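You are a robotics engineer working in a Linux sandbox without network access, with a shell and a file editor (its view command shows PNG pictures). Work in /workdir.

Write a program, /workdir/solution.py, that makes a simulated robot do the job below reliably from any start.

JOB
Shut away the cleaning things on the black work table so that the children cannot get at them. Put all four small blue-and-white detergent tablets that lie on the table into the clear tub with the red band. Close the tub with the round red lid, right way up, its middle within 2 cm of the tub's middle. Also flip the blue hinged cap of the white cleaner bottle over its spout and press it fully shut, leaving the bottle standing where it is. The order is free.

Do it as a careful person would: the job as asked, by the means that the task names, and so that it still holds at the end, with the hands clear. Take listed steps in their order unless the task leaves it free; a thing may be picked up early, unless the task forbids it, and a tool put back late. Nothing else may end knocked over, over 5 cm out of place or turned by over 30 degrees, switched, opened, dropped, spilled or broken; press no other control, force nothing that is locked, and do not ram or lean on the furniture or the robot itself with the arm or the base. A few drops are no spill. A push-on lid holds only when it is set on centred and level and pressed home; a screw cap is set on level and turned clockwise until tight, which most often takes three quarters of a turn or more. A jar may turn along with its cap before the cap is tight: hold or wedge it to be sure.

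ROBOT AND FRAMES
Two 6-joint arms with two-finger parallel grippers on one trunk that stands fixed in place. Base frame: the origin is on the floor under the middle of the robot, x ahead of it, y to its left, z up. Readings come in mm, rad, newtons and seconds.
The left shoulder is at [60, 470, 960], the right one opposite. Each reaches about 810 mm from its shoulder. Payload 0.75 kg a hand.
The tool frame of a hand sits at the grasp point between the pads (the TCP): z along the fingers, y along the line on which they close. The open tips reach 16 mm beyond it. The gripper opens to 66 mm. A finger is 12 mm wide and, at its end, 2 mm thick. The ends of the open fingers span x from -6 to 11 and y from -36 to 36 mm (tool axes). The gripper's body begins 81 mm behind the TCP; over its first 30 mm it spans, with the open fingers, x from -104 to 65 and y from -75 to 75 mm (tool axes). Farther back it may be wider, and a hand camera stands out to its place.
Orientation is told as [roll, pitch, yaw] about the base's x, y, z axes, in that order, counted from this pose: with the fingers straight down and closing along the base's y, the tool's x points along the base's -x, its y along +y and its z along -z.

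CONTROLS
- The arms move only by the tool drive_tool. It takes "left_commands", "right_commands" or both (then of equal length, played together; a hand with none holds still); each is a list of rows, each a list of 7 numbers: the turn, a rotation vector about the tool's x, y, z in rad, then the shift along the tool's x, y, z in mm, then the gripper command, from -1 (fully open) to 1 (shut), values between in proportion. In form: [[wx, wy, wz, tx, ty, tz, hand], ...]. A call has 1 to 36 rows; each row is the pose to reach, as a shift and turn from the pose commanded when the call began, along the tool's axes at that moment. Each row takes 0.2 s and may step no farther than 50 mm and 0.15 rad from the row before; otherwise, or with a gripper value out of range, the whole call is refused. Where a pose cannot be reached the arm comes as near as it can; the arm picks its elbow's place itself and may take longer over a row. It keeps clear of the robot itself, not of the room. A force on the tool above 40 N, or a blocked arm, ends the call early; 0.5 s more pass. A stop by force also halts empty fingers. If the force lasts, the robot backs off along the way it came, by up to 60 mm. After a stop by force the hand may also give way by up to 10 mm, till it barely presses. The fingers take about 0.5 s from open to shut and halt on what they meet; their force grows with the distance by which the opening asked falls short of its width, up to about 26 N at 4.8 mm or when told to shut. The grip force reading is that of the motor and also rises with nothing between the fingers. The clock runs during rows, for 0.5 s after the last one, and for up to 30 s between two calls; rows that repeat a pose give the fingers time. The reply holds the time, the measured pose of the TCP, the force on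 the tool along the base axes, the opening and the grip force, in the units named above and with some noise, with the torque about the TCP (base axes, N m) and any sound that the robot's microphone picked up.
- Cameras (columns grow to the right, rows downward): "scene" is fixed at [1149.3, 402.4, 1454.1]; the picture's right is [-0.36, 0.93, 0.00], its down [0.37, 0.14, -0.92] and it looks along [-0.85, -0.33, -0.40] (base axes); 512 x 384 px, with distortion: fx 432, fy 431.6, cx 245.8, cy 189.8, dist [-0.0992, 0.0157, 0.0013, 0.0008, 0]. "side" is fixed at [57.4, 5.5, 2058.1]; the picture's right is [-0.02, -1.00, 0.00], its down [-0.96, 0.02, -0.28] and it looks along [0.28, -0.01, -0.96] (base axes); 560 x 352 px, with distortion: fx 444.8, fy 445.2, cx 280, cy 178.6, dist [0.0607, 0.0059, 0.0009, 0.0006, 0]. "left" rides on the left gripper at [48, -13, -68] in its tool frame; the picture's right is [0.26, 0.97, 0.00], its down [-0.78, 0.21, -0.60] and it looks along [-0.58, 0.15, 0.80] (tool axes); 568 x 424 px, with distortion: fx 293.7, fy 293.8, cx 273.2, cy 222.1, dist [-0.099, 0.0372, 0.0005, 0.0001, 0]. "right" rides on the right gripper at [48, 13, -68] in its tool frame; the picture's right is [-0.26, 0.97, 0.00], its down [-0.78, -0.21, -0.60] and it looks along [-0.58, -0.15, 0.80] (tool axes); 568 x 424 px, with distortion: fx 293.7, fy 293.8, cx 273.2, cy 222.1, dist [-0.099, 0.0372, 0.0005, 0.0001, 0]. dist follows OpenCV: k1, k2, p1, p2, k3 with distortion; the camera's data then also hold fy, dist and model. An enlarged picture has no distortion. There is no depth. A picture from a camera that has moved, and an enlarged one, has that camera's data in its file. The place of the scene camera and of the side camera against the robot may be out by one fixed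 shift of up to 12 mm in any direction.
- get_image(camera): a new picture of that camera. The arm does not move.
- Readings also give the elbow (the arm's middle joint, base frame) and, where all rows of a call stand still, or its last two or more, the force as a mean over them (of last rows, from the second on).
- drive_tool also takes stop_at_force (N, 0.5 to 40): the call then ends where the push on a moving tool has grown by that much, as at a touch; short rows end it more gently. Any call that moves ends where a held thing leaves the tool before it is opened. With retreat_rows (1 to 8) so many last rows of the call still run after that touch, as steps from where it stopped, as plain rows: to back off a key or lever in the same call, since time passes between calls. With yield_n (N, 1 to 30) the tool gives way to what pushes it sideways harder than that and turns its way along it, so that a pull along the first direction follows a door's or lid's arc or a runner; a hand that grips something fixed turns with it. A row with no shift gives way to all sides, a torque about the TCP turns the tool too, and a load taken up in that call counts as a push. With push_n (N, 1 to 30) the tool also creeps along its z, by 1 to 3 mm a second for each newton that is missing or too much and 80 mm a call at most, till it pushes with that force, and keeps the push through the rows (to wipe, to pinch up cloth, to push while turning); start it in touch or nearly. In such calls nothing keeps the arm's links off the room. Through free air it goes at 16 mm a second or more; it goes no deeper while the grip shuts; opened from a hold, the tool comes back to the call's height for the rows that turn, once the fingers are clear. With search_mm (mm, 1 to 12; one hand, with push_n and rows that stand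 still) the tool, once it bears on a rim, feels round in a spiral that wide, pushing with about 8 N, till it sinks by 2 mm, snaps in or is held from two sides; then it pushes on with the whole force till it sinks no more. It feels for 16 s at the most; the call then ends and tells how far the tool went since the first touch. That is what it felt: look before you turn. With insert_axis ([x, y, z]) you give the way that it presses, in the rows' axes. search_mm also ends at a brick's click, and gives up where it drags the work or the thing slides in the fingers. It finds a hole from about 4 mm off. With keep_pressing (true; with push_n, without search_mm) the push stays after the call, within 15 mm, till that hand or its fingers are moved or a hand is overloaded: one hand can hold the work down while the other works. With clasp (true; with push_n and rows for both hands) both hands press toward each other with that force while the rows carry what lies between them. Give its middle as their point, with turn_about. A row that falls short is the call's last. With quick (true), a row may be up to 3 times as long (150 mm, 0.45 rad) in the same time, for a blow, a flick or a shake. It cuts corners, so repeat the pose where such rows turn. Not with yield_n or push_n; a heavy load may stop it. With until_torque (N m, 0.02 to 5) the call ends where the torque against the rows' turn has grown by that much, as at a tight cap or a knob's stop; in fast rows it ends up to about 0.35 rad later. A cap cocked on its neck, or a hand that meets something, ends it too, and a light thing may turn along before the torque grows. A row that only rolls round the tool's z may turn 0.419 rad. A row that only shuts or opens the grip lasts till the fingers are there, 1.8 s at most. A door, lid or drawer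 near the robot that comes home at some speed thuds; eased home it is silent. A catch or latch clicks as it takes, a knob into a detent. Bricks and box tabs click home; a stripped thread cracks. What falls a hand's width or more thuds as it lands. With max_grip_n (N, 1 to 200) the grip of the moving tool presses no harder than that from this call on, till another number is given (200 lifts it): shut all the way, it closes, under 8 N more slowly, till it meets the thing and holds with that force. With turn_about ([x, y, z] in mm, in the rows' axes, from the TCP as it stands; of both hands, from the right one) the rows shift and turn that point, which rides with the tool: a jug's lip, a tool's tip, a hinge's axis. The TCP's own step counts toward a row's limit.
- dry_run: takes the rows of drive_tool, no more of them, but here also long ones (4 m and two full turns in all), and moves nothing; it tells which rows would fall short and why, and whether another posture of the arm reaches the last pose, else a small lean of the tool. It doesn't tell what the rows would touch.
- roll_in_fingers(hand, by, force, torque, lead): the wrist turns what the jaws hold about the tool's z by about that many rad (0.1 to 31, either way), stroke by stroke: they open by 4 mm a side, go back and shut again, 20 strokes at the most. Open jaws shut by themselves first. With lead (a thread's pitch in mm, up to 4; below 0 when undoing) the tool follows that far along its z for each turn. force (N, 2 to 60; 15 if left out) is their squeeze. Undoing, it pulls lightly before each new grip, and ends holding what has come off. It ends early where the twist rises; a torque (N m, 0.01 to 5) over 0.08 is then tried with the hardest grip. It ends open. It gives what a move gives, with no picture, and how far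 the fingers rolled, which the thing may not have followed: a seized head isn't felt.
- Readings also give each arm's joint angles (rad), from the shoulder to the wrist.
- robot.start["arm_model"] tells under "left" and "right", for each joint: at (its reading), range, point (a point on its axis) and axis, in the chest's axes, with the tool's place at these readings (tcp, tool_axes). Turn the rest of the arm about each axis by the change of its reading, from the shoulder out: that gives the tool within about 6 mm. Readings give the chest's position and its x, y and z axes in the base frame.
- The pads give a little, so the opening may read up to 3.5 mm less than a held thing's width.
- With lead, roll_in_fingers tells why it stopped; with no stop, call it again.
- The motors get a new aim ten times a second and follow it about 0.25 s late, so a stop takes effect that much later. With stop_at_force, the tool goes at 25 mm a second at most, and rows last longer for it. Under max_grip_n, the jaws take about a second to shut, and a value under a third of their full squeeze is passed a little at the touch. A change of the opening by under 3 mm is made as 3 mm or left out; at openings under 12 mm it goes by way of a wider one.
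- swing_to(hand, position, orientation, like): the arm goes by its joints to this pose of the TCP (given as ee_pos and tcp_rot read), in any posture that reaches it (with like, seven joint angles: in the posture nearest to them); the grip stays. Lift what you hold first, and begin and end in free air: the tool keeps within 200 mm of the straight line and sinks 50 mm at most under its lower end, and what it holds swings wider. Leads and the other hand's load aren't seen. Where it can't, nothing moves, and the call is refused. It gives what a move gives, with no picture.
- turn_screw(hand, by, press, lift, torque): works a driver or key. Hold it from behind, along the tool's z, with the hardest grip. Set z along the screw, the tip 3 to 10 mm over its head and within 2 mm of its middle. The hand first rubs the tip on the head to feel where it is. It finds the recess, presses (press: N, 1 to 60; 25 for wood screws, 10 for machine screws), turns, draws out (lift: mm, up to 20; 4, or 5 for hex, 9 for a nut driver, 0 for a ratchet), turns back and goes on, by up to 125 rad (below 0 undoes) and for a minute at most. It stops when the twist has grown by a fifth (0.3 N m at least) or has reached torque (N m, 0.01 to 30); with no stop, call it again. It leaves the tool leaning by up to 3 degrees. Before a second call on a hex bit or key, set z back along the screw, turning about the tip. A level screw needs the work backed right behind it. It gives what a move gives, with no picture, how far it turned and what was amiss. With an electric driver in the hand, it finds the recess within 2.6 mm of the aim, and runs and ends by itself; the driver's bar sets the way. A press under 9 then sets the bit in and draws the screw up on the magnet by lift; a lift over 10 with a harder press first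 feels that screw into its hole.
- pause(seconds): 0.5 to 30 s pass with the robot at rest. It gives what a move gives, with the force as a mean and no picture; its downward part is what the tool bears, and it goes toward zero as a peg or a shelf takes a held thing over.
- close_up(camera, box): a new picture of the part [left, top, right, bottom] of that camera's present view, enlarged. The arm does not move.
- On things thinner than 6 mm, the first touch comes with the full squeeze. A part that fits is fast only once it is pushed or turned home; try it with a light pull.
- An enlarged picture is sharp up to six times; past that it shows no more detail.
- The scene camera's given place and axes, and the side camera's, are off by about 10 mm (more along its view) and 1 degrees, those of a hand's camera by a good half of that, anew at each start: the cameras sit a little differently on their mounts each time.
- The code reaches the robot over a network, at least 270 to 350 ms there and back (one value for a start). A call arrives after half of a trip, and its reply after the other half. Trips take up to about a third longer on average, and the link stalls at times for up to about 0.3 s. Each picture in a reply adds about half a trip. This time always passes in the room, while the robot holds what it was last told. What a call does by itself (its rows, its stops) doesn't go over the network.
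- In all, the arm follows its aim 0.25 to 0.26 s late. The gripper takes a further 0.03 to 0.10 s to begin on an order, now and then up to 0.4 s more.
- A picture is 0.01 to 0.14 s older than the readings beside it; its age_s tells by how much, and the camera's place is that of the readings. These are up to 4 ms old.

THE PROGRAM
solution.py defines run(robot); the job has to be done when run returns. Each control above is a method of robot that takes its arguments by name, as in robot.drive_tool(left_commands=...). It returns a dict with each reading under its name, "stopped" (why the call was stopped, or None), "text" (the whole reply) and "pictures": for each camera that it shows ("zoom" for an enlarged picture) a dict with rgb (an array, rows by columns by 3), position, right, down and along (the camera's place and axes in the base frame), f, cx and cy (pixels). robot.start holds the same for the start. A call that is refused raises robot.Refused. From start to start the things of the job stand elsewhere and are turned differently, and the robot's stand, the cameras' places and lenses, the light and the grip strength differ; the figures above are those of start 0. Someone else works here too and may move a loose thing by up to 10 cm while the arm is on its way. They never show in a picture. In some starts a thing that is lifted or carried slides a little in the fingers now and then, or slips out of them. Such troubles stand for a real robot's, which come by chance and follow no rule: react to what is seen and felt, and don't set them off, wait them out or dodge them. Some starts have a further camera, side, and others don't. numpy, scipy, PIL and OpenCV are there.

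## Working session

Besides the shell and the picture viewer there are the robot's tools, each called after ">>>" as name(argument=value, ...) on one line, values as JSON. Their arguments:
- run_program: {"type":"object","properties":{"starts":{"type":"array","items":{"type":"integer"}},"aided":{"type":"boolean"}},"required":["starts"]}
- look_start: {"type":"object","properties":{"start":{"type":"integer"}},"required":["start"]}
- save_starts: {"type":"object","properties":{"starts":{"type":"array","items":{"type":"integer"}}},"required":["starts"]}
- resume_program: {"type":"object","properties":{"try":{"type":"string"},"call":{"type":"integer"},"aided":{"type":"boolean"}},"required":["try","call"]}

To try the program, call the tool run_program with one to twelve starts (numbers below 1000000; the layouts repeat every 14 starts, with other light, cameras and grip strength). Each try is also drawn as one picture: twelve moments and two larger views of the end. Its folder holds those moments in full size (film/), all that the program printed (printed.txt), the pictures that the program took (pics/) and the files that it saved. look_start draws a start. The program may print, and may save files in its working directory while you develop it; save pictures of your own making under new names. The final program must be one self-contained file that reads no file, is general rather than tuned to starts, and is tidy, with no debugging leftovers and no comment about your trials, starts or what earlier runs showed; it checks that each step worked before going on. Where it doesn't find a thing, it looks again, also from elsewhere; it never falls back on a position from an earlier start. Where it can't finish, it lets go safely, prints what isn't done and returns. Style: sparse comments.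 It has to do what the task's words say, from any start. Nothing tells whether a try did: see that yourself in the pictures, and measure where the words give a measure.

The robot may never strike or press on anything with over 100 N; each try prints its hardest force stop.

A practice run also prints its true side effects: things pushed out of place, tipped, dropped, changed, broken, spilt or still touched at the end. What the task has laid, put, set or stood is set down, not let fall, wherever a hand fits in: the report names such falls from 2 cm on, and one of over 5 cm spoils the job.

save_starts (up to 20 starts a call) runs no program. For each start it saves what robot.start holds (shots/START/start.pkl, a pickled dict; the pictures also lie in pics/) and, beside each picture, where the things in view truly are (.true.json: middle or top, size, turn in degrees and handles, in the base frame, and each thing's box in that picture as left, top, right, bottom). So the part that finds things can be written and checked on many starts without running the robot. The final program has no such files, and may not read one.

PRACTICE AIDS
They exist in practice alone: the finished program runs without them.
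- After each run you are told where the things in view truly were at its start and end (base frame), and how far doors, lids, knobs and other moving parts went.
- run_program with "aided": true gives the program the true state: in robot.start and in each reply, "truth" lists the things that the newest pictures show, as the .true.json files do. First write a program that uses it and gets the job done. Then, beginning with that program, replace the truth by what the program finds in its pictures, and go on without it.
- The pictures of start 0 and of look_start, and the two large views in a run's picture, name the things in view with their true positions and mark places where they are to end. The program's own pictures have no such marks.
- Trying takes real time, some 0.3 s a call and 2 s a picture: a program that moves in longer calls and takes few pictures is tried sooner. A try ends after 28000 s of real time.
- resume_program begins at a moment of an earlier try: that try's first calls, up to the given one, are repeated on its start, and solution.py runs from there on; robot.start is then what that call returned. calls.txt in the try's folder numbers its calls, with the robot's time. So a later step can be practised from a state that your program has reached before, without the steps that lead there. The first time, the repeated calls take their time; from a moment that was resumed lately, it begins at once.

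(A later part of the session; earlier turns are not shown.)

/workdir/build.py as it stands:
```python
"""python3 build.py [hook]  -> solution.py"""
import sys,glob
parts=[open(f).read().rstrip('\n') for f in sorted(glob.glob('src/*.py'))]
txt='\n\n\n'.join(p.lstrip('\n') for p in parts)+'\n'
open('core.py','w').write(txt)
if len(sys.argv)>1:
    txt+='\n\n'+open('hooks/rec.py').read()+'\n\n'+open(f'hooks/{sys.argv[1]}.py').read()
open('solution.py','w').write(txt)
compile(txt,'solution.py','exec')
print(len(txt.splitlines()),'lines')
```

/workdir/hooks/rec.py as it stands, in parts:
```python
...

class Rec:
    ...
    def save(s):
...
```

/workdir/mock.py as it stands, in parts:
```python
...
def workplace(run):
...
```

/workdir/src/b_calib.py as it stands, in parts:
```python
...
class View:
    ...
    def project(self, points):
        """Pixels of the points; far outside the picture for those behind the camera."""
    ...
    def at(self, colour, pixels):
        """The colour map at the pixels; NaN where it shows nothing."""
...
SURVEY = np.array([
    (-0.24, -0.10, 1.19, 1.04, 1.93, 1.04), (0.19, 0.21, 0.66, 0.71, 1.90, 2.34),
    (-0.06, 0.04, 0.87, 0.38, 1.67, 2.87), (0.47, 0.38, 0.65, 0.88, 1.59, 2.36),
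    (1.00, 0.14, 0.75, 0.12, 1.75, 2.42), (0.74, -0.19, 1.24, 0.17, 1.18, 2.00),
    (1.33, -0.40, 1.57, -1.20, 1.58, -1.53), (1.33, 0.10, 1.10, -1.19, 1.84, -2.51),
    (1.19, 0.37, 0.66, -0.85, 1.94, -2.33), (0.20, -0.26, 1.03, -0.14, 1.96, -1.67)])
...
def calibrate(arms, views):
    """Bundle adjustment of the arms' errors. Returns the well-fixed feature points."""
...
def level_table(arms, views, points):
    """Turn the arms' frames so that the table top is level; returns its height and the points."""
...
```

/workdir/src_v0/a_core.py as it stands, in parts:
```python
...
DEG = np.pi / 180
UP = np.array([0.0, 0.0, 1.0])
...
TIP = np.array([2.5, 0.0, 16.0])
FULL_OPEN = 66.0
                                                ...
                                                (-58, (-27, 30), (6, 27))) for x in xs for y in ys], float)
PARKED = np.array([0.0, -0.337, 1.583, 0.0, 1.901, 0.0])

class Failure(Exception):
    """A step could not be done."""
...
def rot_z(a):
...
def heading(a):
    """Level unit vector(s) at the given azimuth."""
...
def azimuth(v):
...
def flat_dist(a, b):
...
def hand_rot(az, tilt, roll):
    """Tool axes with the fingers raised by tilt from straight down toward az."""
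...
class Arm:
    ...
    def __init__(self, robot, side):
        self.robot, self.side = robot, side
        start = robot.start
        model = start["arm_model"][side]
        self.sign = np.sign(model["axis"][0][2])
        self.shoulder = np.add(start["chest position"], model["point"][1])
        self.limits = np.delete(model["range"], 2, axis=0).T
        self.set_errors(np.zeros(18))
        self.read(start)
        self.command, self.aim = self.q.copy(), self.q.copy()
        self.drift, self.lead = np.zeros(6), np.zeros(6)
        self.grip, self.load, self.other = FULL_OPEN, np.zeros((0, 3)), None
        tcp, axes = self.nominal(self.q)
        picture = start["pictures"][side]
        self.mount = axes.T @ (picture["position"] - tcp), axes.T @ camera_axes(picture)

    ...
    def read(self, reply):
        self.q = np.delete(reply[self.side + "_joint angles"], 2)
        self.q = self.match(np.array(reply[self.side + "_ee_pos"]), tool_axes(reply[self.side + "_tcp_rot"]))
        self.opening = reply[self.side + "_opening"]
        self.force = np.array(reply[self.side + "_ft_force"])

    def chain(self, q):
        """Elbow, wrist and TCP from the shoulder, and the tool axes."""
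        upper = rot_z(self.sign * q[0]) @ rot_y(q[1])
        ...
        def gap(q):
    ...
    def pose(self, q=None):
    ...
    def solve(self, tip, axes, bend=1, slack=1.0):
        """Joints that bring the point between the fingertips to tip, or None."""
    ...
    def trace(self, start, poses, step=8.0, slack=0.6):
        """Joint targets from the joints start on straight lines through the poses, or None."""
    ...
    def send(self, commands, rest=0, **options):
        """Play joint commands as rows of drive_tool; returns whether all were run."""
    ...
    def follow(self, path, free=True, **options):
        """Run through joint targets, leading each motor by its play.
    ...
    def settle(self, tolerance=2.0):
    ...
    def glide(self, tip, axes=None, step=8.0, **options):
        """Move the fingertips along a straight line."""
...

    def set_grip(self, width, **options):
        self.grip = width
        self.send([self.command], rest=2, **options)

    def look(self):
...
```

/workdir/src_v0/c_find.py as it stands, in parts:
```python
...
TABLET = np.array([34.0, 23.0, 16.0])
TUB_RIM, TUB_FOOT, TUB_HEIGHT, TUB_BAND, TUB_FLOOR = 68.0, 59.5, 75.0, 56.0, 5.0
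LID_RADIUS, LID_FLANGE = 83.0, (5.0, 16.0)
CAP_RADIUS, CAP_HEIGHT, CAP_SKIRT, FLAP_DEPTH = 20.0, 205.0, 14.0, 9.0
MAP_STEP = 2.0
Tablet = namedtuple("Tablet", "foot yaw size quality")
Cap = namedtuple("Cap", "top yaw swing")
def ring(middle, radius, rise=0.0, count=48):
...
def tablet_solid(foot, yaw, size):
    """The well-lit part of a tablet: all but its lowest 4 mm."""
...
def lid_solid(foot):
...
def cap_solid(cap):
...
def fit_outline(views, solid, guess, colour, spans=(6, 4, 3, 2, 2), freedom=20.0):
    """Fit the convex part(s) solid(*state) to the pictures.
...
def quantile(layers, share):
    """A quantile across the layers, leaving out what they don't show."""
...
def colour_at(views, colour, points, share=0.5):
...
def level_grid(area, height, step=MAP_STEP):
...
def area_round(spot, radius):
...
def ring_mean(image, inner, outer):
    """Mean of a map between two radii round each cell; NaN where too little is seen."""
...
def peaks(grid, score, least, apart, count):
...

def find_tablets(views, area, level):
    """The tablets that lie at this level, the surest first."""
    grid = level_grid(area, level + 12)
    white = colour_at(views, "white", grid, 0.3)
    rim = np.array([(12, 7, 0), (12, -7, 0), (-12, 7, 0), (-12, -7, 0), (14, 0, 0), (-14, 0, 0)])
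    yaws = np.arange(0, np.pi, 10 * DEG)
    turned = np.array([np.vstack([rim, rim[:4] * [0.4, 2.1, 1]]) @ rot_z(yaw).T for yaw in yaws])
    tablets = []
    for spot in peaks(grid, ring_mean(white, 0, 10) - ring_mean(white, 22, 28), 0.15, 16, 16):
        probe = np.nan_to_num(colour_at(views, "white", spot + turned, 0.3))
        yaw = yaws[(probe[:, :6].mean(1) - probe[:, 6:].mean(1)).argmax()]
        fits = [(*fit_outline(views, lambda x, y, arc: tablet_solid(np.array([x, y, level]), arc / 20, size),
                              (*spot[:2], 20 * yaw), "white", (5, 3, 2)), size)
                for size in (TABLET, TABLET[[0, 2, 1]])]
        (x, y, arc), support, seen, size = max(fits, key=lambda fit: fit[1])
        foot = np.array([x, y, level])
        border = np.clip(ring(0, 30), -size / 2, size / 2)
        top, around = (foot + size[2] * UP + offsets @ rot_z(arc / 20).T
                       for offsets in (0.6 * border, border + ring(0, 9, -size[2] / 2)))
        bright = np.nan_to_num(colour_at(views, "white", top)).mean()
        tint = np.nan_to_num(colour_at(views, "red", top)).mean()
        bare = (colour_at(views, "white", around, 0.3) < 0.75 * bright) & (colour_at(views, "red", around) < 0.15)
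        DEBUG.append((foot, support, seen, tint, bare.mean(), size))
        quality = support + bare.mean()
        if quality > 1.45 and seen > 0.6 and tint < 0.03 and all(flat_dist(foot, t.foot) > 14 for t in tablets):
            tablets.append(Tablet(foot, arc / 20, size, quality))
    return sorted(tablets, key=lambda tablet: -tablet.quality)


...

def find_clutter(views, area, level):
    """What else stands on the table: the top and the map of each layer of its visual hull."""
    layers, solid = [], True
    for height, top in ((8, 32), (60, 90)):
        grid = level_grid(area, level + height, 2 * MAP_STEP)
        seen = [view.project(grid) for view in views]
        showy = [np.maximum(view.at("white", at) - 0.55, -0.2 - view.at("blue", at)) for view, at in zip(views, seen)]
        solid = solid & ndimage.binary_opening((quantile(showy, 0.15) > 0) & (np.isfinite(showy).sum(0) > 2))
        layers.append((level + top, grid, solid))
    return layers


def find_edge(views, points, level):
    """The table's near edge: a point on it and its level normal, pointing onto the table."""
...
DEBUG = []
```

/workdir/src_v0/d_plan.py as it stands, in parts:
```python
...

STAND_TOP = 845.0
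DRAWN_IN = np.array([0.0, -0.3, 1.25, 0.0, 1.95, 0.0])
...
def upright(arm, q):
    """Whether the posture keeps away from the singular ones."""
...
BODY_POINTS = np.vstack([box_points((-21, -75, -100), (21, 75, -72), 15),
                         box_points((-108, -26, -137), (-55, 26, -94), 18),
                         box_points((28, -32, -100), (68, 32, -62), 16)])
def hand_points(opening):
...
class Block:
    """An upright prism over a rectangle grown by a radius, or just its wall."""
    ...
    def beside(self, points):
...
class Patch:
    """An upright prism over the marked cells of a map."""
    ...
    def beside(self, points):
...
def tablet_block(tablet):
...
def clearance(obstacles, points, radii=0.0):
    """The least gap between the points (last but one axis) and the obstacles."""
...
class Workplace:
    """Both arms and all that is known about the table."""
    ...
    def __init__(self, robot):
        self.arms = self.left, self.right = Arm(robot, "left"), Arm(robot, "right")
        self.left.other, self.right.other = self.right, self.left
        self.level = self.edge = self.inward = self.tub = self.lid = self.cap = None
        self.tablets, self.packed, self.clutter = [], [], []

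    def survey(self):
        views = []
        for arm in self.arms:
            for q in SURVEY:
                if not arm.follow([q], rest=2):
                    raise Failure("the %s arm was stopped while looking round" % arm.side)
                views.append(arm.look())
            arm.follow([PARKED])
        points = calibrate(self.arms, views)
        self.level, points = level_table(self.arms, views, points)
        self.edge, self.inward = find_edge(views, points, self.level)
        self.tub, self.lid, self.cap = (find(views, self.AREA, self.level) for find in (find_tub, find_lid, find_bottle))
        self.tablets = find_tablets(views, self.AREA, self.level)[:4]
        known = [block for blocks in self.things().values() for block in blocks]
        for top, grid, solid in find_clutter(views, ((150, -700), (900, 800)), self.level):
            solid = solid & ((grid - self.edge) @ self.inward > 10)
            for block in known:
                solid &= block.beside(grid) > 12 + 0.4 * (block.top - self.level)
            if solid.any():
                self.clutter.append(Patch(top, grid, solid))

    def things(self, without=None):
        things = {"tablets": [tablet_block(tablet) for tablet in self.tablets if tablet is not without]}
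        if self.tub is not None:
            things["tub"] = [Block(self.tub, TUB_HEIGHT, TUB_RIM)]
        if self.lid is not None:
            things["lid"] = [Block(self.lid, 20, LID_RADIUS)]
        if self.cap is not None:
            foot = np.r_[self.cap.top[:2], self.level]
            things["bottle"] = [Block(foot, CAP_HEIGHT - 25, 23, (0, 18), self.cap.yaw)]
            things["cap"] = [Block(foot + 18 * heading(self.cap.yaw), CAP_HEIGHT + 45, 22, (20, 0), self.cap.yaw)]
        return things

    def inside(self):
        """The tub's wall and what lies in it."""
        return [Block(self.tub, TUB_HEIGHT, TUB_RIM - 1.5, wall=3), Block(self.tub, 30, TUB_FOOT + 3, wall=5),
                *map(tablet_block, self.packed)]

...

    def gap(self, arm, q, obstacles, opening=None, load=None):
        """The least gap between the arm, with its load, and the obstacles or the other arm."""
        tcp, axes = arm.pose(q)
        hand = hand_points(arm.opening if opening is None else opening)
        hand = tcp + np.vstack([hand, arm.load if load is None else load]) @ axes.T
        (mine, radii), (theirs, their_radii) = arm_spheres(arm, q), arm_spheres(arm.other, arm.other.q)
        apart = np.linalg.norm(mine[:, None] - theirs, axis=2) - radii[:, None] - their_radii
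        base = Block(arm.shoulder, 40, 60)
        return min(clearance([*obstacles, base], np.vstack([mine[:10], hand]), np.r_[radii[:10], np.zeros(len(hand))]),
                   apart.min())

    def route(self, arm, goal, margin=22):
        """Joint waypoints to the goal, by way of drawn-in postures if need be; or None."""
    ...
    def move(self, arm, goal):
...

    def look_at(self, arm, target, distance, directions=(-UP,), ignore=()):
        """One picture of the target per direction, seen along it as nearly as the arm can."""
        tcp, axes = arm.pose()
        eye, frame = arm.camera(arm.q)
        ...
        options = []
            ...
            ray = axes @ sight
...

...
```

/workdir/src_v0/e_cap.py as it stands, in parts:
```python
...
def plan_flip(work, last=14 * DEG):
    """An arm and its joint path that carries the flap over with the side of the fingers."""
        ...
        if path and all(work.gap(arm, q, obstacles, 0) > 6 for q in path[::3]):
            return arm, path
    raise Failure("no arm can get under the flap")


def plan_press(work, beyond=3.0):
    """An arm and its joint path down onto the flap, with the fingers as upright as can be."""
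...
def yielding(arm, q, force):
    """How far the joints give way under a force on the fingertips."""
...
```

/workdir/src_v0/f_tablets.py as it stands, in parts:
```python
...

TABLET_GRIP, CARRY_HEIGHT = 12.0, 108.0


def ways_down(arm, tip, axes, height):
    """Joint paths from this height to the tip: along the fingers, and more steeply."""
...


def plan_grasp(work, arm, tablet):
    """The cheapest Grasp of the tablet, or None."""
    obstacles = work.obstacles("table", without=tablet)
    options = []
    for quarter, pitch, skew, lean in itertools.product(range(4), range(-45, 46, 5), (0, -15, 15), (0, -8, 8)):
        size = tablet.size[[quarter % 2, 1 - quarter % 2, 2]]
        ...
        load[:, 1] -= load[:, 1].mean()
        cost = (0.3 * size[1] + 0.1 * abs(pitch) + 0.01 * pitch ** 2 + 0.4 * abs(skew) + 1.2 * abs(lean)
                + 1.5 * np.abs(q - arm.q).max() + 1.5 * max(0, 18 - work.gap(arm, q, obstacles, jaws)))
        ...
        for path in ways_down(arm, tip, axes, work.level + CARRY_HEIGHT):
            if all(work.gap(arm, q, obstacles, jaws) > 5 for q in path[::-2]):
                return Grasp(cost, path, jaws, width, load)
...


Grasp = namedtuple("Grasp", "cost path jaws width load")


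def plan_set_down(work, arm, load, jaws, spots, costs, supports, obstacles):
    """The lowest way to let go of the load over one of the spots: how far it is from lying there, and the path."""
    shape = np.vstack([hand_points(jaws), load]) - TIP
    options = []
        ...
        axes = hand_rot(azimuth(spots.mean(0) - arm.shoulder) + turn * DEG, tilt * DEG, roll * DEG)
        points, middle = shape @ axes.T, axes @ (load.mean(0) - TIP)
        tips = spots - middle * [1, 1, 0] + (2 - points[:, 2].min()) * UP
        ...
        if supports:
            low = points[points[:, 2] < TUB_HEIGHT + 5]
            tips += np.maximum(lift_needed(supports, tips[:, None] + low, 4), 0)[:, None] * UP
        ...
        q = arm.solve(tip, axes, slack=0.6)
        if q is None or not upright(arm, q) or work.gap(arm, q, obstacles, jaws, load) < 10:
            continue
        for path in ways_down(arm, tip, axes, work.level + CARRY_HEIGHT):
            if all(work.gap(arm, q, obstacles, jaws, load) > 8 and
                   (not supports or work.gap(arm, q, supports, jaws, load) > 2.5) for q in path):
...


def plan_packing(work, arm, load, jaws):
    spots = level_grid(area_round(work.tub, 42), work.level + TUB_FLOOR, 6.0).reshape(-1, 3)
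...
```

View /workdir/v/a.png

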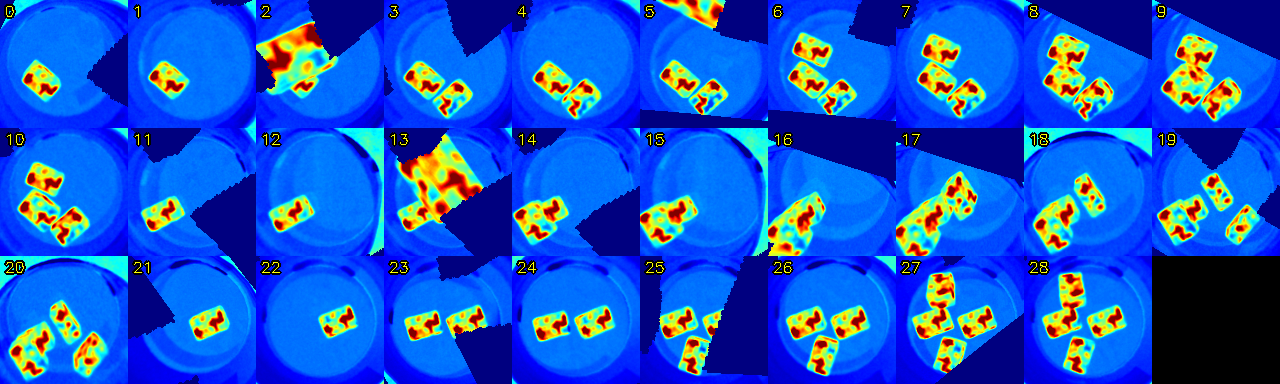

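```bash
cd /workdir && python3 - <<'E'
p='/workdir/src/c_find.py';s=open(p).read()
a=s.index('def find_tablets(');b=s.index('def find_clutter(')
s=s[:a]+'''def fit_tablet(views, foot, yaw):
    """A tablet close to this place, flat or on its side; its quality is the outline's support."""
    fits = [(*fit_outline(views, lambda x, y, arc: tablet_solid(np.array([x, y, foot[2]]), arc / 20, size),
                          (*foot[:2], 20 * yaw), "white", (5, 3, 2)), size) for size in (TABLET, TABLET[[0, 2, 1]])]
    (x, y, arc), support, seen, size = max(fits, key=lambda fit: fit[1])
    return Tablet(np.array([x, y, foot[2]]), arc / 20, size, support * (seen > 0.6))


def find_tablets(views, area, level):
    """The tablets that lie at this level, the surest first."""
    grid = level_grid(area, level + 12)
    white = colour_at(views, "white", grid, 0.3)
    rim = np.array([(12, 7, 0), (12, -7, 0), (-12, 7, 0), (-12, -7, 0), (14, 0, 0), (-14, 0, 0)])
    yaws = np.arange(0, np.pi, 10 * DEG)
    turned = np.array([np.vstack([rim, rim[:4] * [0.4, 2.1, 1]]) @ rot_z(yaw).T for yaw in yaws])
    tablets = []
    for spot in peaks(grid, ring_mean(white, 0, 10) - ring_mean(white, 22, 28), 0.15, 16, 16):
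        probe = np.nan_to_num(colour_at(views, "white", spot + turned, 0.3))
        yaw = yaws[(probe[:, :6].mean(1) - probe[:, 6:].mean(1)).argmax()]
        foot, yaw, size, support = fit_tablet(views, np.r_[spot[:2], level], yaw)
        border = np.clip(ring(0, 30), -size / 2, size / 2)
        top, around = (foot + size[2] * UP + offsets @ rot_z(yaw).T
                       for offsets in (0.6 * border, border + ring(0, 9, -size[2] / 2)))
        bright = np.nan_to_num(colour_at(views, "white", top)).mean()
        tint = np.nan_to_num(colour_at(views, "red", top)).mean()
        bare = (colour_at(views, "white", around, 0.3) < 0.75 * bright) & (colour_at(views, "red", around) < 0.15)
        DEBUG.append((foot, support, tint, bare.mean(), size))
        quality = support + bare.mean()
        if quality > 1.45 and tint < 0.06 and all(flat_dist(foot, t.foot) > 14 for t in tablets):
            tablets.append(Tablet(foot, yaw, size, quality))
    return sorted(tablets, key=lambda tablet: -tablet.quality)


def find_packed(views, tub, known):
    """The tablets on the floor of the tub, apart from the known ones."""
    floor = tub[2] + TUB_FLOOR
    grid = level_grid(area_round(tub, TUB_FOOT), floor + TABLET[2] / 2)
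    cool = np.where(flat_dist(grid, tub) < TUB_FOOT - 5, colour_at(views, "cool", grid, 0), np.nan)
    if np.isnan(cool).all():
        return []
    marked = ndimage.binary_closing(cool > np.nanpercentile(cool, 30) + 0.08)
    for tablet in known:
        marked &= tablet_block(tablet).beside(grid) > 4 + 0.4 * (tablet.foot[2] - floor)
    labels, count = ndimage.label(ndimage.binary_opening(marked, iterations=2))
    blobs = [grid[labels == label + 1, :2] for label in range(count)]
    return [Tablet(np.r_[cells.mean(0), floor], azimuth(np.linalg.eigh(np.cov(cells.T))[1][:, 1]), TABLET, 1.0)
            for cells in blobs if len(cells) * MAP_STEP ** 2 > 0.5 * TABLET[0] * TABLET[1]]


def fit_standing(views, solid, colour, spots, least):
    """The foot of the round thing that fits best close to one of the spots, or None."""
    best = None
    for spot in spots:
        place, support, seen = fit_outline(views, lambda x, y: solid(np.array([x, y, spot[2]])), spot[:2], colour,
                                           (12, 7, 4, 2))
        DEBUG.append((place, support, seen))
        if support > least and seen > 0.25:
            least, best = support, np.r_[place, spot[2]]
    return best


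def find_tub(views, area, level):
    """The middle of the tub's foot, or None."""
    grid = level_grid(area, level, 2 * MAP_STEP)
    bands = []
    for view in views:
        facing = np.arctan2(*(view.eye - grid)[..., 1::-1].transpose(2, 0, 1))
        wall = grid + (TUB_RIM - 3) * heading(facing + np.linspace(-1, 1, 5)[:, None, None])
        band, below, within = (view.at("red", view.project(points)) for points in (
            wall + TUB_BAND * UP, 0.9 * wall + 0.1 * grid, 0.2 * wall + 0.8 * grid + TUB_HEIGHT * UP))
        bright = view.at("white", view.project(grid + 40 * UP))
        bands.append(np.minimum((band - np.abs(below) - np.abs(within)).mean(0), bright))
    return fit_standing(views, tub_solid, "white", peaks(grid, quantile(bands, 0.7), 0.05, 8, 4), 0.5)


def find_lid(views, area, level):
    """The middle of the underside of the lid if it lies at this level, or None."""
    grid = level_grid(area, level + 14)
    red = colour_at(views, "red", grid)
    spots = peaks(grid, ring_mean(red, 55, 80) - ring_mean(red, 87, 100), 0.15, 40, 4)
    return fit_standing(views, lid_solid, "red", spots - 14 * UP, 0.6)


def find_bottle(views, area, level):
    """A first estimate of the cleaner's cap, taken to be open; or None."""
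    grid = level_grid(area, level + CAP_HEIGHT - 10)
    blue = np.maximum(colour_at(views, "blue", grid, 0.4), 0)
    yaws = np.arange(0, 2 * np.pi, 5 * DEG)
    best, cap = 0.2, None
    for spot in peaks(grid, ring_mean(blue, 0, 18) - ring_mean(blue, 24, 34), 0.12, 16, 5):
        foot = np.r_[spot[:2], level]
        body = np.nan_to_num(colour_at(views, "white", ring(foot, 14, 8), 0.3)).mean()
        flaps = np.array([ring(spot + 38 * heading(yaw), 12, 20, 12) for yaw in yaws])
        flap = np.nan_to_num(colour_at(views, "blue", flaps, 0.4)).mean(1)
        DEBUG.append((spot, body, flap.max()))
        if body + flap.max() > best:
            best = body + flap.max()
            cap = Cap(foot + CAP_HEIGHT * UP, azimuth(np.maximum(flap - 0.6 * flap.max(), 0) @ heading(yaws)), 150 * DEG)
    return cap


def fit_cap(views, guess):
    """The cap and its flap close to the guess, or None."""
    best, cap = 0.55, None
    for first in (150 * DEG, 110 * DEG, 70 * DEG, 35 * DEG, 3 * DEG):
        def solid(x, y, z, yaw, swing):
            parts = cap_solid(Cap(np.array([x, y, z]), yaw / 40, swing / 40))
            return parts if first > FLAP_DOWN else np.vstack(parts)

        state, support, seen = fit_outline(views, solid, (*guess.top, 40 * guess.yaw, 40 * first), "blue",
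                                           (9, 6, 4, 3, 2, 2), np.array([20, 20, 3, 10 if first > FLAP_DOWN else 1, 40]))
        DEBUG.append((state, support, seen))
        if support > best and seen > 0.6 and (first > FLAP_DOWN) == (state[4] > 40 * FLAP_DOWN):
            best, cap = support, Cap(state[:3], state[3] / 40, state[4] / 40)
    return cap


'''+s[b:]
s=s.replace("TUB_FLOOR = 68.0, 59.5, 75.0, 56.0, 5.0","TUB_FLOOR = 68.0, 59.5, 75.0, 56.0, 4.0")
s=s.replace("CAP_RADIUS, CAP_HEIGHT, CAP_SKIRT, FLAP_DEPTH = 20.0, 205.0, 14.0, 9.0","CAP_RADIUS, CAP_HEIGHT, CAP_SKIRT, FLAP_DEPTH, FLAP_DOWN = 20.0, 205.0, 14.0, 9.0, 20 * DEG")
open(p,'w').write(s)

p='/workdir/src/a_core.py';s=open(p).read()
s=s.replace('''        self.grip, self.load, self.other = FULL_OPEN, np.zeros((0, 3)), None
''','''        self.grip, self.held, self.load, self.other = FULL_OPEN, None, EMPTY, None
''')
s=s.replace('''PARKED = np.array''','''EMPTY = np.zeros((0, 3))
PARKED = np.array''')
s=s.replace('''        self.force = np.array(reply[self.side + "_ft_force"])
''','''        self.force = np.array(reply[self.side + "_ft_force"])
        if self.opening < 6:
            self.held, self.load = None, EMPTY
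''')
s=s.replace('''    def set_grip(self, width, **options):
        self.grip = width
        self.send([self.command], rest=2, **options)
''','''    def approach(self, path, last=3):
        """Run through a path that touches nothing, and end on its last target."""
        if not (self.follow(path[1:-last]) and self.follow(path[-last:])):
            raise Failure("the %s hand met something" % self.side)

    def back_out(self, path):
        """Retrace a path to its start from wherever the arm is on it."""
        nearest = np.abs(np.subtract(path, self.q)).max(1).argmin()
        return self.follow(path[nearest::-1], free=False)

    def set_grip(self, width, **options):
        if width != self.grip:
            self.grip = width
            self.send([self.command], rest=2, **options)

    def release(self, width):
        self.held, self.load = None, EMPTY
        self.set_grip(width)
''')
open(p,'w').write(s)

p='/workdir/src/d_plan.py';s=open(p).read()
a=s.index('    def survey(self):');b=s.index('    def things(self')
s=s[:a]+'''    def tour(self):
        """Pictures of the whole table, taken by each arm that holds nothing."""
        for arm in self.arms:
            self.park(arm)
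        views = []
        for arm in self.arms:
            if arm.held is None:
                arm.set_grip(FULL_OPEN)
                for q in SURVEY:
                    if not arm.follow([q], rest=2):
                        raise Failure("the %s arm was stopped while looking round" % arm.side)
                    views.append(arm.look())
                arm.follow([PARKED])
        return views

    def look_round(self):
        """Find all things afresh; the first time, also calibrate the arms and find the table."""
        views = self.tour()
        first = self.level is None
        if first:
            points = calibrate(self.arms, views)
            self.level, points = level_table(self.arms, views, points)
            self.edge, self.inward = find_edge(views, points, self.level)
        self.lid = None
        if "lid" not in (self.left.held, self.right.held):
            self.lid = find_lid(views, self.AREA, self.level)
            if self.lid is None:
                self.lid = find_lid(views, self.AREA, self.level + TUB_HEIGHT)
        tub = find_tub(views, self.AREA, self.level)
        if tub is not None:
            if self.tub is not None:
                self.packed = [tablet._replace(foot=tablet.foot + tub - self.tub) for tablet in self.packed]
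            self.tub = tub
        cap = find_bottle(views, self.AREA, self.level)
        if cap is not None and (self.cap is None or flat_dist(cap.top, self.cap.top) > 8):
            self.cap = cap if self.cap is None or self.cap.swing > FLAP_DOWN else self.cap._replace(top=cap.top)
        self.tablets = find_tablets(views, self.AREA, self.level)[:TABLET_COUNT - len(self.packed)]
        known = [block for blocks in self.things().values() for block in blocks]
        self.clutter = []
        for top, grid, solid in find_clutter(views, ((150, -700), (900, 800)), self.level):
            solid = solid & (self.inset(grid) > 10)
            for block in known:
                solid &= block.beside(grid) > 12 + 0.4 * (block.top - self.level)
            if solid.any():
                self.clutter.append(Patch(top, grid, solid))

    def inset(self, spots):
        """How far in from the table's near edge."""
        return (spots - self.edge) @ self.inward

'''+s[b:]
s=s.replace('''            things["cap"] = [Block(foot + 18 * heading(self.cap.yaw), CAP_HEIGHT + 45, 22, (20, 0), self.cap.yaw)]
''','''            reach, rise = (18, 45) if self.cap.swing > FLAP_DOWN else (0, 25)
            things["cap"] = [Block(foot + reach * heading(self.cap.yaw), CAP_HEIGHT + rise, 24, (reach, 0), self.cap.yaw)]
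''')
s=s.replace('''    def look_at(self, arm''','''    def park(self, arm):
        if np.abs(arm.q - PARKED).max() > 0.1:
            arm.follow(self.route(arm, PARKED) or [arm.q + (DRAWN_IN - arm.q) * [0, 1, 1, 0, 1, 0], PARKED])

    def look_at(self, arm''')
s=s.replace('''        self.tablets, self.packed, self.clutter = [], [], []
''','''        self.tablets, self.packed, self.clutter, self.snapped = [], [], [], False
''')
s=s.replace('''STAND_TOP = 845.0''','''STAND_TOP, TABLET_COUNT = 845.0, 4''')
s=s.replace('''        return [Block(self.tub, TUB_HEIGHT, TUB_RIM - 1.5, wall=3), Block(self.tub, 30, TUB_FOOT + 3, wall=5),
''','''        return [Block(self.tub, TUB_HEIGHT, TUB_RIM - 1.5, wall=3), Block(self.tub, 30, TUB_FOOT + 3, wall=5),
''')
open(p,'w').write(s)

p='/workdir/src/e_cap.py';s=open(p).read()
s+='''

def measure_cap(work, arm):
    side = np.sign(work.cap.top[1] - arm.shoulder[1])
    middle = work.cap.top + 10 * (1 - np.cos(work.cap.swing)) * heading(work.cap.yaw)
    directions = np.array([(1, 0.3 * side, -0.5), (0, side, -0.2)])
    views = work.look_at(arm, middle, 185, directions, ignore=("cap", "bottle"))
    cap = fit_cap(views, work.cap) if views else None
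    if cap is None:
        raise Failure("the cap is not where it was")
    work.cap = cap
    NOTE("cap", cap.top, cap.yaw / DEG, cap.swing / DEG, [round(d[1], 2) for d in DEBUG[-5:]])


def ready_at_cap(work, arm, q):
    """Go to the start of a stroke with the fingers shut, and make sure that the bottle has stayed."""
    arm.set_grip(0, max_grip_n=200)
    work.move(arm, q)
    arm.settle()
    cap = fit_cap([arm.look()], work.cap)
    NOTE("ready", None if cap is None else cap.top - work.cap.top, [np.round(d[1:], 2) for d in DEBUG[-5::4]])


def flip_flap(work):
    arm, path = plan_flip(work)
    ready_at_cap(work, arm, path[0])
    if not (arm.follow(path[1:6]) and arm.follow(path[6:11]) and arm.follow(path[11:], free=False)):
        arm.back_out(path)
        raise Failure("the flap did not go over")
    work.cap = work.cap._replace(swing=0.0)
    return arm


def press_flap(work, hardest):
    """Press the flap harder and harder until it clicks."""
    arm, path = plan_press(work)
    ready_at_cap(work, arm, path[0])
    arm.follow(path[1:3])
    arm.settle(1.0)
    arm.follow(path[3:], free=False)
    for force in range(2, hardest + 1, 2):
        if "click" in arm.reply["text"] or not arm.follow([path[-1] + yielding(arm, path[-1], -force * UP)], free=False):
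            break
    work.snapped = "click" in arm.reply["text"]
    NOTE("press", force, work.snapped, arm.force, arm.tip() - work.cap.top)
    arm.back_out(path)
    return arm


def shut_cap(work):
    if work.cap is None:
        raise Failure("the cleaner was not found")
    measure_cap(work, min(work.arms, key=lambda arm: flat_dist(work.cap.top, arm.shoulder)))
    if work.cap.swing > FLAP_DOWN:
        measure_cap(work, flip_flap(work))
    if work.cap.swing > FLAP_DOWN:
        raise Failure("the flap is still up")
    measure_cap(work, press_flap(work, 16))
    if work.cap.swing > (8 if work.snapped else 2) * DEG:
        raise Failure("the cap has not snapped shut")
'''
s=s.replace('''            return arm, path
    raise Failure("no arm can get under''','''            return arm, path
    raise Failure("no arm can get under''')
open(p,'w').write(s)

p='/workdir/src/f_tablets.py';s=open(p).read()
s=s.replace('''TABLET_GRIP, CARRY_HEIGHT = 12.0, 108.0
''','''TABLET_GRIP, CARRY_HEIGHT = 12.0, 108.0

Grasp = namedtuple("Grasp", "cost path jaws width load")
''').replace('''

Grasp = namedtuple("Grasp", "cost path jaws width load")


def plan_set_down''','''

def plan_set_down''')
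s=s.replace('''    obstacles = work.obstacles("table", without=tablet)
''','''    obstacles = work.obstacles("table", without=tablet)
    slant = np.clip((flat_dist(work.tub, packer(work).shoulder) - 560) / 3.3, 0, 25)
''').replace("0.3 * size[1] + 0.1 * abs(pitch) + 0.01 * pitch ** 2 + 0.4","0.7 * size[1] + 0.005 * (pitch ** 2 + (pitch + slant) ** 2) + 0.4")
s=s.replace('''def ways_down(''','''def packer(work):
    return min(work.arms, key=lambda arm: flat_dist(work.tub, arm.shoulder))


def ways_down(''')
s=s.replace('''"""The lowest way to let go of the load over one of the spots: how far it is from lying there, and the path."""''','''"""The best way to let the load down on one of the spots: how far short of it that ends, and the path."""''')
s=s.replace("TUB_HEIGHT + 5]","TUB_HEIGHT + 10]")
a=s.index('def plan_packing(')
s=s[:a]+'''def plan_packing(work, arm, jaws):
    """Into the tub: onto its floor, or else squarely onto another tablet."""
    spots = level_grid(area_round(work.tub, 42), work.level + TUB_FLOOR, 6.0).reshape(-1, 3)
    spots = spots[flat_dist(spots, work.tub) < 42]
    for tablet in work.packed:
        core = tablet_block(tablet._replace(size=tablet.size - [20, 14, 0]))
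        spots[:, 2] = np.where(core.beside(spots) <= 0, np.maximum(core.top, spots[:, 2]), spots[:, 2])
    costs = 0.025 * (spots[:, 2] - work.level - TUB_FLOOR) ** 2 - 0.12 * flat_dist(spots, work.tub)
    return plan_set_down(work, arm, jaws, spots, costs, work.inside(), work.obstacles("tub", "table"))


def plan_relay(work, arm, jaws):
    """Onto a free spot of the table that both arms reach."""
    spots = level_grid(work.AREA, work.level, 20.0).reshape(-1, 3)
    room = np.minimum(clearance(work.obstacles("table"), spots[:, None]), work.inset(spots) + 15)
    costs = 0.1 * np.maximum(*(flat_dist(spots, one.shoulder) for one in work.arms)) + np.maximum(65 - room, 0)
    best = np.argsort(costs)[:20]
    return plan_set_down(work, arm, jaws, spots[best], costs[best], [], work.obstacles("table"))


def pick_tablet(work):
    """Take up the handiest tablet; returns the arm that holds it."""
    options = [(grasp.cost + 25 * (arm is not packer(work)), arm, index, grasp)
               for arm in work.arms for index, tablet in enumerate(work.tablets)
               for grasp in [plan_grasp(work, arm, tablet)] if grasp]
    if not options:
        raise Failure("no tablet is within reach")
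    _, arm, index, grasp = min(options, key=lambda option: option[0])
    work.park(arm.other)
    arm.set_grip(grasp.jaws)
    work.move(arm, grasp.path[0])
    tablet = fit_tablet([arm.look()], *work.tablets[index][:2])
    if tablet.quality < 0.7:
        raise Failure("a tablet is not where it was")
    work.tablets[index] = tablet
    grasp = plan_grasp(work, arm, tablet)
    if grasp is None:
        raise Failure("a tablet is out of reach")
    arm.set_grip(grasp.jaws)
    work.move(arm, grasp.path[0])
    try:
        arm.approach(grasp.path)
        arm.settle()
        arm.set_grip(0, max_grip_n=TABLET_GRIP)
        if abs(arm.opening - grasp.width) > 4.5:
            arm.release(grasp.jaws)
            raise Failure("the fingers missed a tablet")
        arm.held, arm.load = "tablet", grasp.load
        del work.tablets[index]
    finally:
        arm.back_out(grasp.path)
    NOTE("picked", arm.side, tablet.foot, round(grasp.cost), arm.opening)
    return arm


def set_down(arm, path, jaws):
    """Lower the held tablet along the path and let go; returns how it lies."""
    try:
        arm.approach(path, 4)
        tcp, axes = arm.pose()
        load = tcp + arm.load @ axes.T
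        arm.release(jaws)
    finally:
        arm.back_out(path)
    yaw = azimuth(np.linalg.eigh(np.cov(load[:, :2].T))[1][:, 1])
    return Tablet(load.mean(0) - TABLET[2] / 2 * UP, yaw, TABLET, 1.0)


def deliver_tablet(work, arm):
    """Put the held tablet into the tub, or down where the other arm can take it."""
    if arm.held is None:
        raise Failure("a tablet slipped out")
    jaws = arm.opening + 8
    fall, path = plan_packing(work, arm, jaws)
    if fall > 15 and arm is not packer(work):
        path = plan_relay(work, arm, jaws)[1]
        if path is None:
            raise Failure("there is no free spot to pass a tablet over")
        work.move(arm, path[0])
        tablet = set_down(arm, path, jaws)
        work.tablets.append(tablet._replace(foot=np.r_[tablet.foot[:2], work.level]))
        work.park(arm)
        NOTE("relay", tablet.foot)
        return
    for _ in range(3):
        if path is None:
            raise Failure("the tub is out of reach")
        work.move(arm, path[0])
        if work.check_tub([arm.look()]) < 1.5:
            break
        fall, path = plan_packing(work, arm, jaws)
    tablet = set_down(arm, path, jaws)
    view = arm.look()
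    work.check_tub([view])
    below = [block.top for block in map(tablet_block, work.packed) if block.beside(tablet.foot) < 2]
    stacked = tablet._replace(foot=np.r_[tablet.foot[:2], max(below, default=work.level + TUB_FLOOR)])
    found = find_packed([view], work.tub, work.packed)
    work.packed.append(min(found, key=lambda seen: flat_dist(seen.foot, tablet.foot), default=stacked))
    NOTE("packed", round(fall), tablet.foot - work.tub, work.packed[-1].foot - work.tub, len(found))


def pack_tablets(work):
    if work.tub is None:
        raise Failure("the tub was not found")
    for arm in work.arms:
        if arm.held == "tablet":
            deliver_tablet(work, arm)
    for _ in range(3 * TABLET_COUNT):
        if work.tablets:
            deliver_tablet(work, pick_tablet(work))
    if len(work.packed) < TABLET_COUNT:
        views = work.look_at(packer(work), work.tub + 20 * UP, 230, ignore=("tub",))
        work.check_tub(views)
        work.packed += find_packed(views, work.tub, work.packed)
    if len(work.packed) < TABLET_COUNT:
        raise Failure("a tablet was not found")
'''
s=s.replace("def plan_set_down(work, arm, load, jaws,","def plan_set_down(work, arm, jaws,").replace("np.vstack([hand_points(jaws), load]) - TIP","np.vstack([hand_points(jaws), arm.load]) - TIP").replace("axes @ (load.mean(0) - TIP)","axes @ (arm.load.mean(0) - TIP)").replace(", jaws, load) <",", jaws) <").replace(", jaws, load) >",", jaws) >")
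open(p,'w').write(s)

p='/workdir/src/d_plan.py';s=open(p).read()
s=s.replace('''        tub = find_tub(views, self.AREA, self.level)
        if tub is not None:
            if self.tub is not None:
                self.packed = [tablet._replace(foot=tablet.foot + tub - self.tub) for tablet in self.packed]
            self.tub = tub
''','''        tub = find_tub(views, self.AREA, self.level)
        if tub is not None:
            self.shift_tub(tub)
''')
s=s.replace('''    def inset(self''','''    def shift_tub(self, foot):
        self.packed = [tablet._replace(foot=tablet.foot + foot - self.tub) for tablet in self.packed]
        self.tub = foot

    def check_tub(self, views, least=0.6):
        """Measure the tub's place again; returns how far that was off."""
        before, foot = self.tub, fit_standing(views, tub_solid, "white", [self.tub], least) if views else None
        if foot is None:
            raise Failure("the tub is not where it was")
        self.shift_tub(foot)
        return flat_dist(foot, before)

    def inset(self''')
s=s.replace('''    def gap(self, arm, q, obstacles, opening=None, load=None):''','''    def gap(self, arm, q, obstacles, opening=None):''')
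s=s.replace("arm.load if load is None else load]","arm.load]")
open(p,'w').write(s)
E
cat > src/g_lid.py <<'E'
# ---------------------------------------------------------------- the lid

LID_INSET, LID_BITE, LID_JAWS, LID_HOVER = 40.0, 11.0, 36.0, 30.0


def lid_grip(lid, az):
    """The fingertips' pose on the rim of a lid that lies at this place."""
    return lid + np.mean(LID_FLANGE) * UP - (LID_RADIUS - LID_BITE) * heading(az), hand_rot(az, 86 * DEG, np.pi / 2)


def is_clear(work, arm, path, obstacles, jaws, margin):
    return bool(path) and all(upright(arm, q) and work.gap(arm, q, obstacles, jaws) > margin for q in path[::-2])


def plan_pinch(work, arm, lid):
    """The joint path that brings the level jaws round the rim where it overhangs the table, or None."""
    obstacles = work.obstacles("lid")
    for turn in (15, 22, 8, 0, 30, -10):
        az = azimuth(work.inward) + turn * DEG
        bite, axes = lid_grip(lid, az)
        ready = bite - 35 * heading(az)
        path = arm.trace(arm.solve(ready + 110 * UP, axes), [(ready, axes), (bite, axes)], 6.0)
        if is_clear(work, arm, path, obstacles, LID_JAWS, 8):
            return path
    return None


def plan_push(work, arm):
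    """The joint path that slides the lid to the table's edge with the open fingertips."""
    along, obstacles = np.cross(UP, work.inward), work.obstacles("lid", "table")
    straight = work.lid - (work.inset(work.lid) - LID_INSET) * work.inward
    for shift in sorted(range(-150, 151, 15), key=lambda shift: abs(shift) + 2 * abs(straight[1] + shift - 290)):
        goal = straight + shift * along
        way = (goal - work.lid) / np.linalg.norm(goal - work.lid)
        lane = np.linspace(work.lid, goal, 8)[1:] + 5 * UP
        room = min(LID_RADIUS + 5, clearance(obstacles, lane[:1]))
        if way @ work.inward > -0.6 or clearance(obstacles, lane) < room or not plan_pinch(work, arm, goal):
            continue
        start, end = work.lid - 102 * way + 8 * UP, goal - 82 * way + 8 * UP
        for tilt, turn in itertools.product((0, 10, 20, 30), (0, np.pi)):
            axes = hand_rot(azimuth(-way), tilt * DEG, turn)
            stops = start, end, end - 10 * way, end - 10 * way + 70 * UP
            path = arm.trace(arm.solve(start + 70 * UP, axes), [(stop, axes) for stop in stops])
            if is_clear(work, arm, path, obstacles, FULL_OPEN, 4):
                return path, goal
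    raise Failure("the lid cannot be slid to the table's edge")


def plan_carry(work, arm):
    """The joint path of the held lid to just above the tub."""
    obstacles, (tcp, frame) = work.obstacles("tub", "table"), arm.pose(arm.aim)
    for az, side in itertools.product(range(15, -46, -10), (45, 90, 0)):
        axes = lid_grip(work.tub, az * DEG)[1]
        over = work.tub + (TUB_HEIGHT + LID_HOVER + 5) * UP - axes @ (arm.load.mean(0) - TIP)
        path = arm.trace(arm.aim, [(over - 60 * heading(-side * DEG), axes), (over, axes)], 12.0)
        down = path and arm.trace(path[-1], [(over - LID_HOVER * UP, axes)])
        if (down and is_clear(work, arm, path + down, obstacles, LID_JAWS, 4)
                and all(clearance(work.obstacles("table", "cap", "bottle"), arm.pose(q)[0] + BODY_POINTS @ arm.pose(q)[1].T) > 8 for q in path[::2])):
            return path
    raise Failure("the lid has no free way to the tub")


def measure_lid(work, arm, spot):
    views = work.look_at(arm, spot + 10 * UP, 260, ignore=("lid",))
    work.lid = find_lid(views, area_round(spot, 130), spot[2]) if views else None
    if work.lid is None:
        raise Failure("the lid is not where it was")


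def slide_lid(work, arm):
    """Slide the lid until it overhangs the table's edge."""
    path, goal = plan_push(work, arm)
    work.move(arm, path[0])
    lid = fit_standing([arm.look()], lid_solid, "red", [work.lid], 0.6)
    NOTE("slide", work.lid, lid, DEBUG[-1][1:], goal)
    if lid is None or flat_dist(lid, work.lid) > 6:
        raise Failure("the lid is not where it was")
    if not (arm.follow(path[1:5]) and arm.follow(path[5:10]) and arm.follow(path[10:], free=False)):
        arm.back_out(path)
        raise Failure("the lid did not slide")
    work.lid = goal
    measure_lid(work, arm, goal)


def lift_lid(work, arm):
    path = plan_pinch(work, arm, work.lid)
    if path is None:
        raise Failure("the lid cannot be gripped where it lies")
    arm.set_grip(LID_JAWS)
    work.move(arm, path[0])
    try:
        arm.approach(path[:-5], 6)
        arm.settle()
        lid = fit_standing([arm.look()], lid_solid, "red", [work.lid], 0.5)
        NOTE("pinch", work.lid, lid, DEBUG[-1][1:], work.inset(work.lid))
        arm.approach(path[-6:])
        arm.settle()
        arm.set_grip(0, max_grip_n=200)
        if not 8 < arm.opening < 18:
            arm.release(LID_JAWS)
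            raise Failure("the fingers missed the lid")
    except Failure:
        arm.back_out(path)
        raise
    tcp, axes = arm.pose(arm.aim)
    arm.held, arm.load, work.lid = "lid", (lid_solid(work.lid) - tcp) @ axes, None
    tip = arm.tip(arm.aim)
    if not (arm.glide(tip + 20 * UP, step=4) and arm.glide(tip + 105 * UP + 30 * work.inward)):
        raise Failure("the lid did not come up")


def lay_lid(work, arm):
    path = plan_carry(work, arm)
    arm.approach(path)
    arm.settle()
    view = arm.look()
    NOTE("over tub", fit_standing([view], tub_solid, "white", [work.tub], 0.0), work.tub, DEBUG[-1][1:], arm.opening)
    tip, axes = arm.tip(arm.aim), arm.pose(arm.aim)[1]
    arm.glide(tip - (LID_HOVER - 4) * UP, step=4, free=False)
    arm.release(LID_JAWS)
    work.lid = work.tub + TUB_HEIGHT * UP
    back = axes[:, 2] * [1, 1, 0]
    arm.glide(arm.tip(arm.aim) - 45 * back, step=6)
    arm.glide(arm.tip(arm.aim) + 60 * UP)


def close_tub(work):
    arm = work.left
    if work.tub is None or (work.lid is None and arm.held is None):
        raise Failure("the tub or its lid was not found")
    work.park(arm.other)
    if arm.held is None and work.lid[2] < work.level + TUB_HEIGHT / 2:
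        arm.set_grip(FULL_OPEN)
        for _ in range(3):
            if work.inset(work.lid) < LID_INSET + 12 and plan_pinch(work, arm, work.lid):
                break
            slide_lid(work, arm)
        lift_lid(work, arm)
    if arm.held == "lid":
        lay_lid(work, arm)
    arm.set_grip(FULL_OPEN)
    views = work.look_at(arm, work.tub + 50 * UP, 280, np.array([(1, -0.2, -0.8), (0.2, -1, -0.8)]), ignore=("lid", "tub"))
    lid = find_lid(views, area_round(work.tub, 130), work.level + TUB_HEIGHT)
    NOTE("closed", lid, DEBUG[-1][1:], fit_standing(views, tub_solid, "white", [work.tub], 0.0), DEBUG[-1][1:])
    if lid is None or flat_dist(lid, work.tub) > 14:
        raise Failure("the lid is not on the middle of the tub")
E
cat > src/h_job.py <<'E'
# ---------------------------------------------------------------- the job

STEPS = ((shut_cap, "the cleaner's cap is not shut"), (pack_tablets, "not all tablets are in the tub"),
         (close_tub, "the tub is not closed"))
TRIES = 5


def run(robot):
    work, fresh, undone = Workplace(robot), False, []
    for step, complaint in STEPS:
        for _ in range(TRIES):
            try:
                if not fresh:
                    work.look_round()
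                fresh = True
                step(work)
                break
            except Failure as trouble:
                print("Setback: %s." % trouble)
                fresh = False
        else:
            undone.append(complaint)
    for arm in work.arms:
        work.park(arm)
    print("Not done: %s." % "; ".join(undone) if undone else "Done.")
E
cat > hooks/job.py <<'E'
_run = run
_R = []


def NOTE(*a):
    print('%4d' % len(_R[0].log), *[np.round(x, 2) if isinstance(x, (float, tuple, list)) and len(np.shape(x)) < 3 else x for x in a])


def run(robot):
    robot = Rec(robot); _R.append(robot)
    try:
        _run(robot)
    finally:
        robot.save()
E
python3 build.py job
```

```text
1579 lines
```

```bash
cd /workdir && python3 - <<'E'
p='/workdir/src/g_lid.py';s=open(p).read()
a=s.index('def plan_carry(');b=s.index('def measure_lid(')
s=s[:a]+'''def plan_carry(work, arm):
    """The joint path of the held lid to just above the tub."""
    for az, side in itertools.product(range(15, -46, -10), (45, 90, 0)):
        axes = lid_grip(work.tub, az * DEG)[1]
        over = work.tub + (TUB_HEIGHT + LID_HOVER + 5) * UP - axes @ (arm.load.mean(0) + [0, 0, 0] - TIP)
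        path = arm.trace(arm.aim, [(over - 60 * heading(-side * DEG), axes), (over, axes)], 12.0)
        if is_clear(work, arm, path, work.obstacles(), LID_JAWS, 4):
            down = arm.trace(path[-1], [(over - LID_HOVER * UP, axes)])
            if is_clear(work, arm, down, work.obstacles("tub", "table"), LID_JAWS, 4):
                return path
    raise Failure("the lid has no free way to the tub")


'''.replace(" + [0, 0, 0]","")+s[b:]
open(p,'w').write(s)
E
python3 build.py job; cat > t.py <<'E'
from mock import *
core.NOTE=lambda *a:None
for k in map(int,sys.argv[1:]):
    w=workplace(f'sv/{k}');w.tablets=[];w.cap=w.cap._replace(swing=0);arm=w.left;t0=time.time()
    try:
        path,goal=plan_push(w,arm);l0=w.lid;w.move(arm,path[0]);arm.follow(path);w.lid=goal+4*w.inward
        path=plan_pinch(w,arm,w.lid);w.move(arm,path[0]);arm.follow(path);az0=azimuth(arm.pose()[1][:,2])
        tcp,axes=arm.pose(arm.aim);arm.load=(lid_solid(w.lid)-tcp)@axes;w.lid=None;tip=arm.tip(arm.aim);arm.opening=arm.grip=13
        arm.glide(tip+20*UP);arm.glide(tip+105*UP+30*w.inward)
        path=plan_carry(w,arm)
        print(k,l0[:2].round(),goal[:2].round(),'az %.0f -> %.0f'%(az0/DEG,azimuth(arm.pose(path[-1])[1][:,2])/DEG),len(path),'gap %.0f'%min(w.gap(arm,q,w.obstacles(),36) for q in path),path[-1],round(time.time()-t0,1))
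    except Failure as e: print(k,e)
E
python3 t.py $(seq 0 13)
```

```text
1578 lines
0 [407. 357.] [311. 298.] az 15 -> 15 26 gap 13 [ 1.21  0.64  1.31 -1.57  1.44  0.36] 0.2
1 [363. 220.] [316. 280.] az 14 -> 5 31 gap 13 [ 1.28  0.84  0.94 -1.55  1.4   0.22] 0.2
2 [315. 327.] [265. 297.] az 15 -> 15 23 gap 13 [ 1.18  0.42  1.7  -1.58  1.44  0.61] 0.2
3 [433. 319.] [360. 288.] az 16 -> 15 25 gap 13 [ 1.1   0.72  1.18 -1.62  1.31  0.24] 0.2
4 [380. 351.] [269. 291.] az 15 -> 15 24 gap 13 [ 1.22  0.48  1.6  -1.57  1.49  0.49] 0.2
5 [333. 259.] [265. 289.] az 15 -> 15 27 gap 13 [ 1.23  0.67  1.27 -1.53  1.51  0.42] 0.2
6 [381. 415.] [320. 342.] az 14 -> 15 24 gap 13 [ 1.15  0.5   1.58 -1.65  1.44  0.38] 0.2
7 [395. 417.] [319. 328.] az 14 -> 15 21 gap 13 [ 1.07  0.4   1.74 -1.58  1.41  0.52] 0.2
8 [377. 316.] [313. 287.] az 14 -> 15 23 gap 13 [ 1.26  0.57  1.43 -1.48  1.53  0.41] 0.2
9 [417. 315.] [314. 299.] az 16 -> 15 27 gap 13 [ 1.14  0.71  1.19 -1.55  1.37  0.29] 0.2
10 [365. 282.] [315. 282.] az 15 -> 15 24 gap 13 [ 1.2   0.61  1.38 -1.55  1.45  0.41] 0.2
11 [322. 411.] [272. 351.] az 15 -> 15 26 gap 13 [ 1.29  0.45  1.65 -1.48  1.6   0.52] 0.2
12 [442. 342.] [371. 298.] az 14 -> 15 25 gap 13 [ 1.03  0.7   1.19 -1.6   1.33  0.27] 0.2
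13 [338. 349.] [313. 319.] az 14 -> 15 26 gap 13 [ 1.18  0.61  1.38 -1.54  1.45  0.36] 0.2
```

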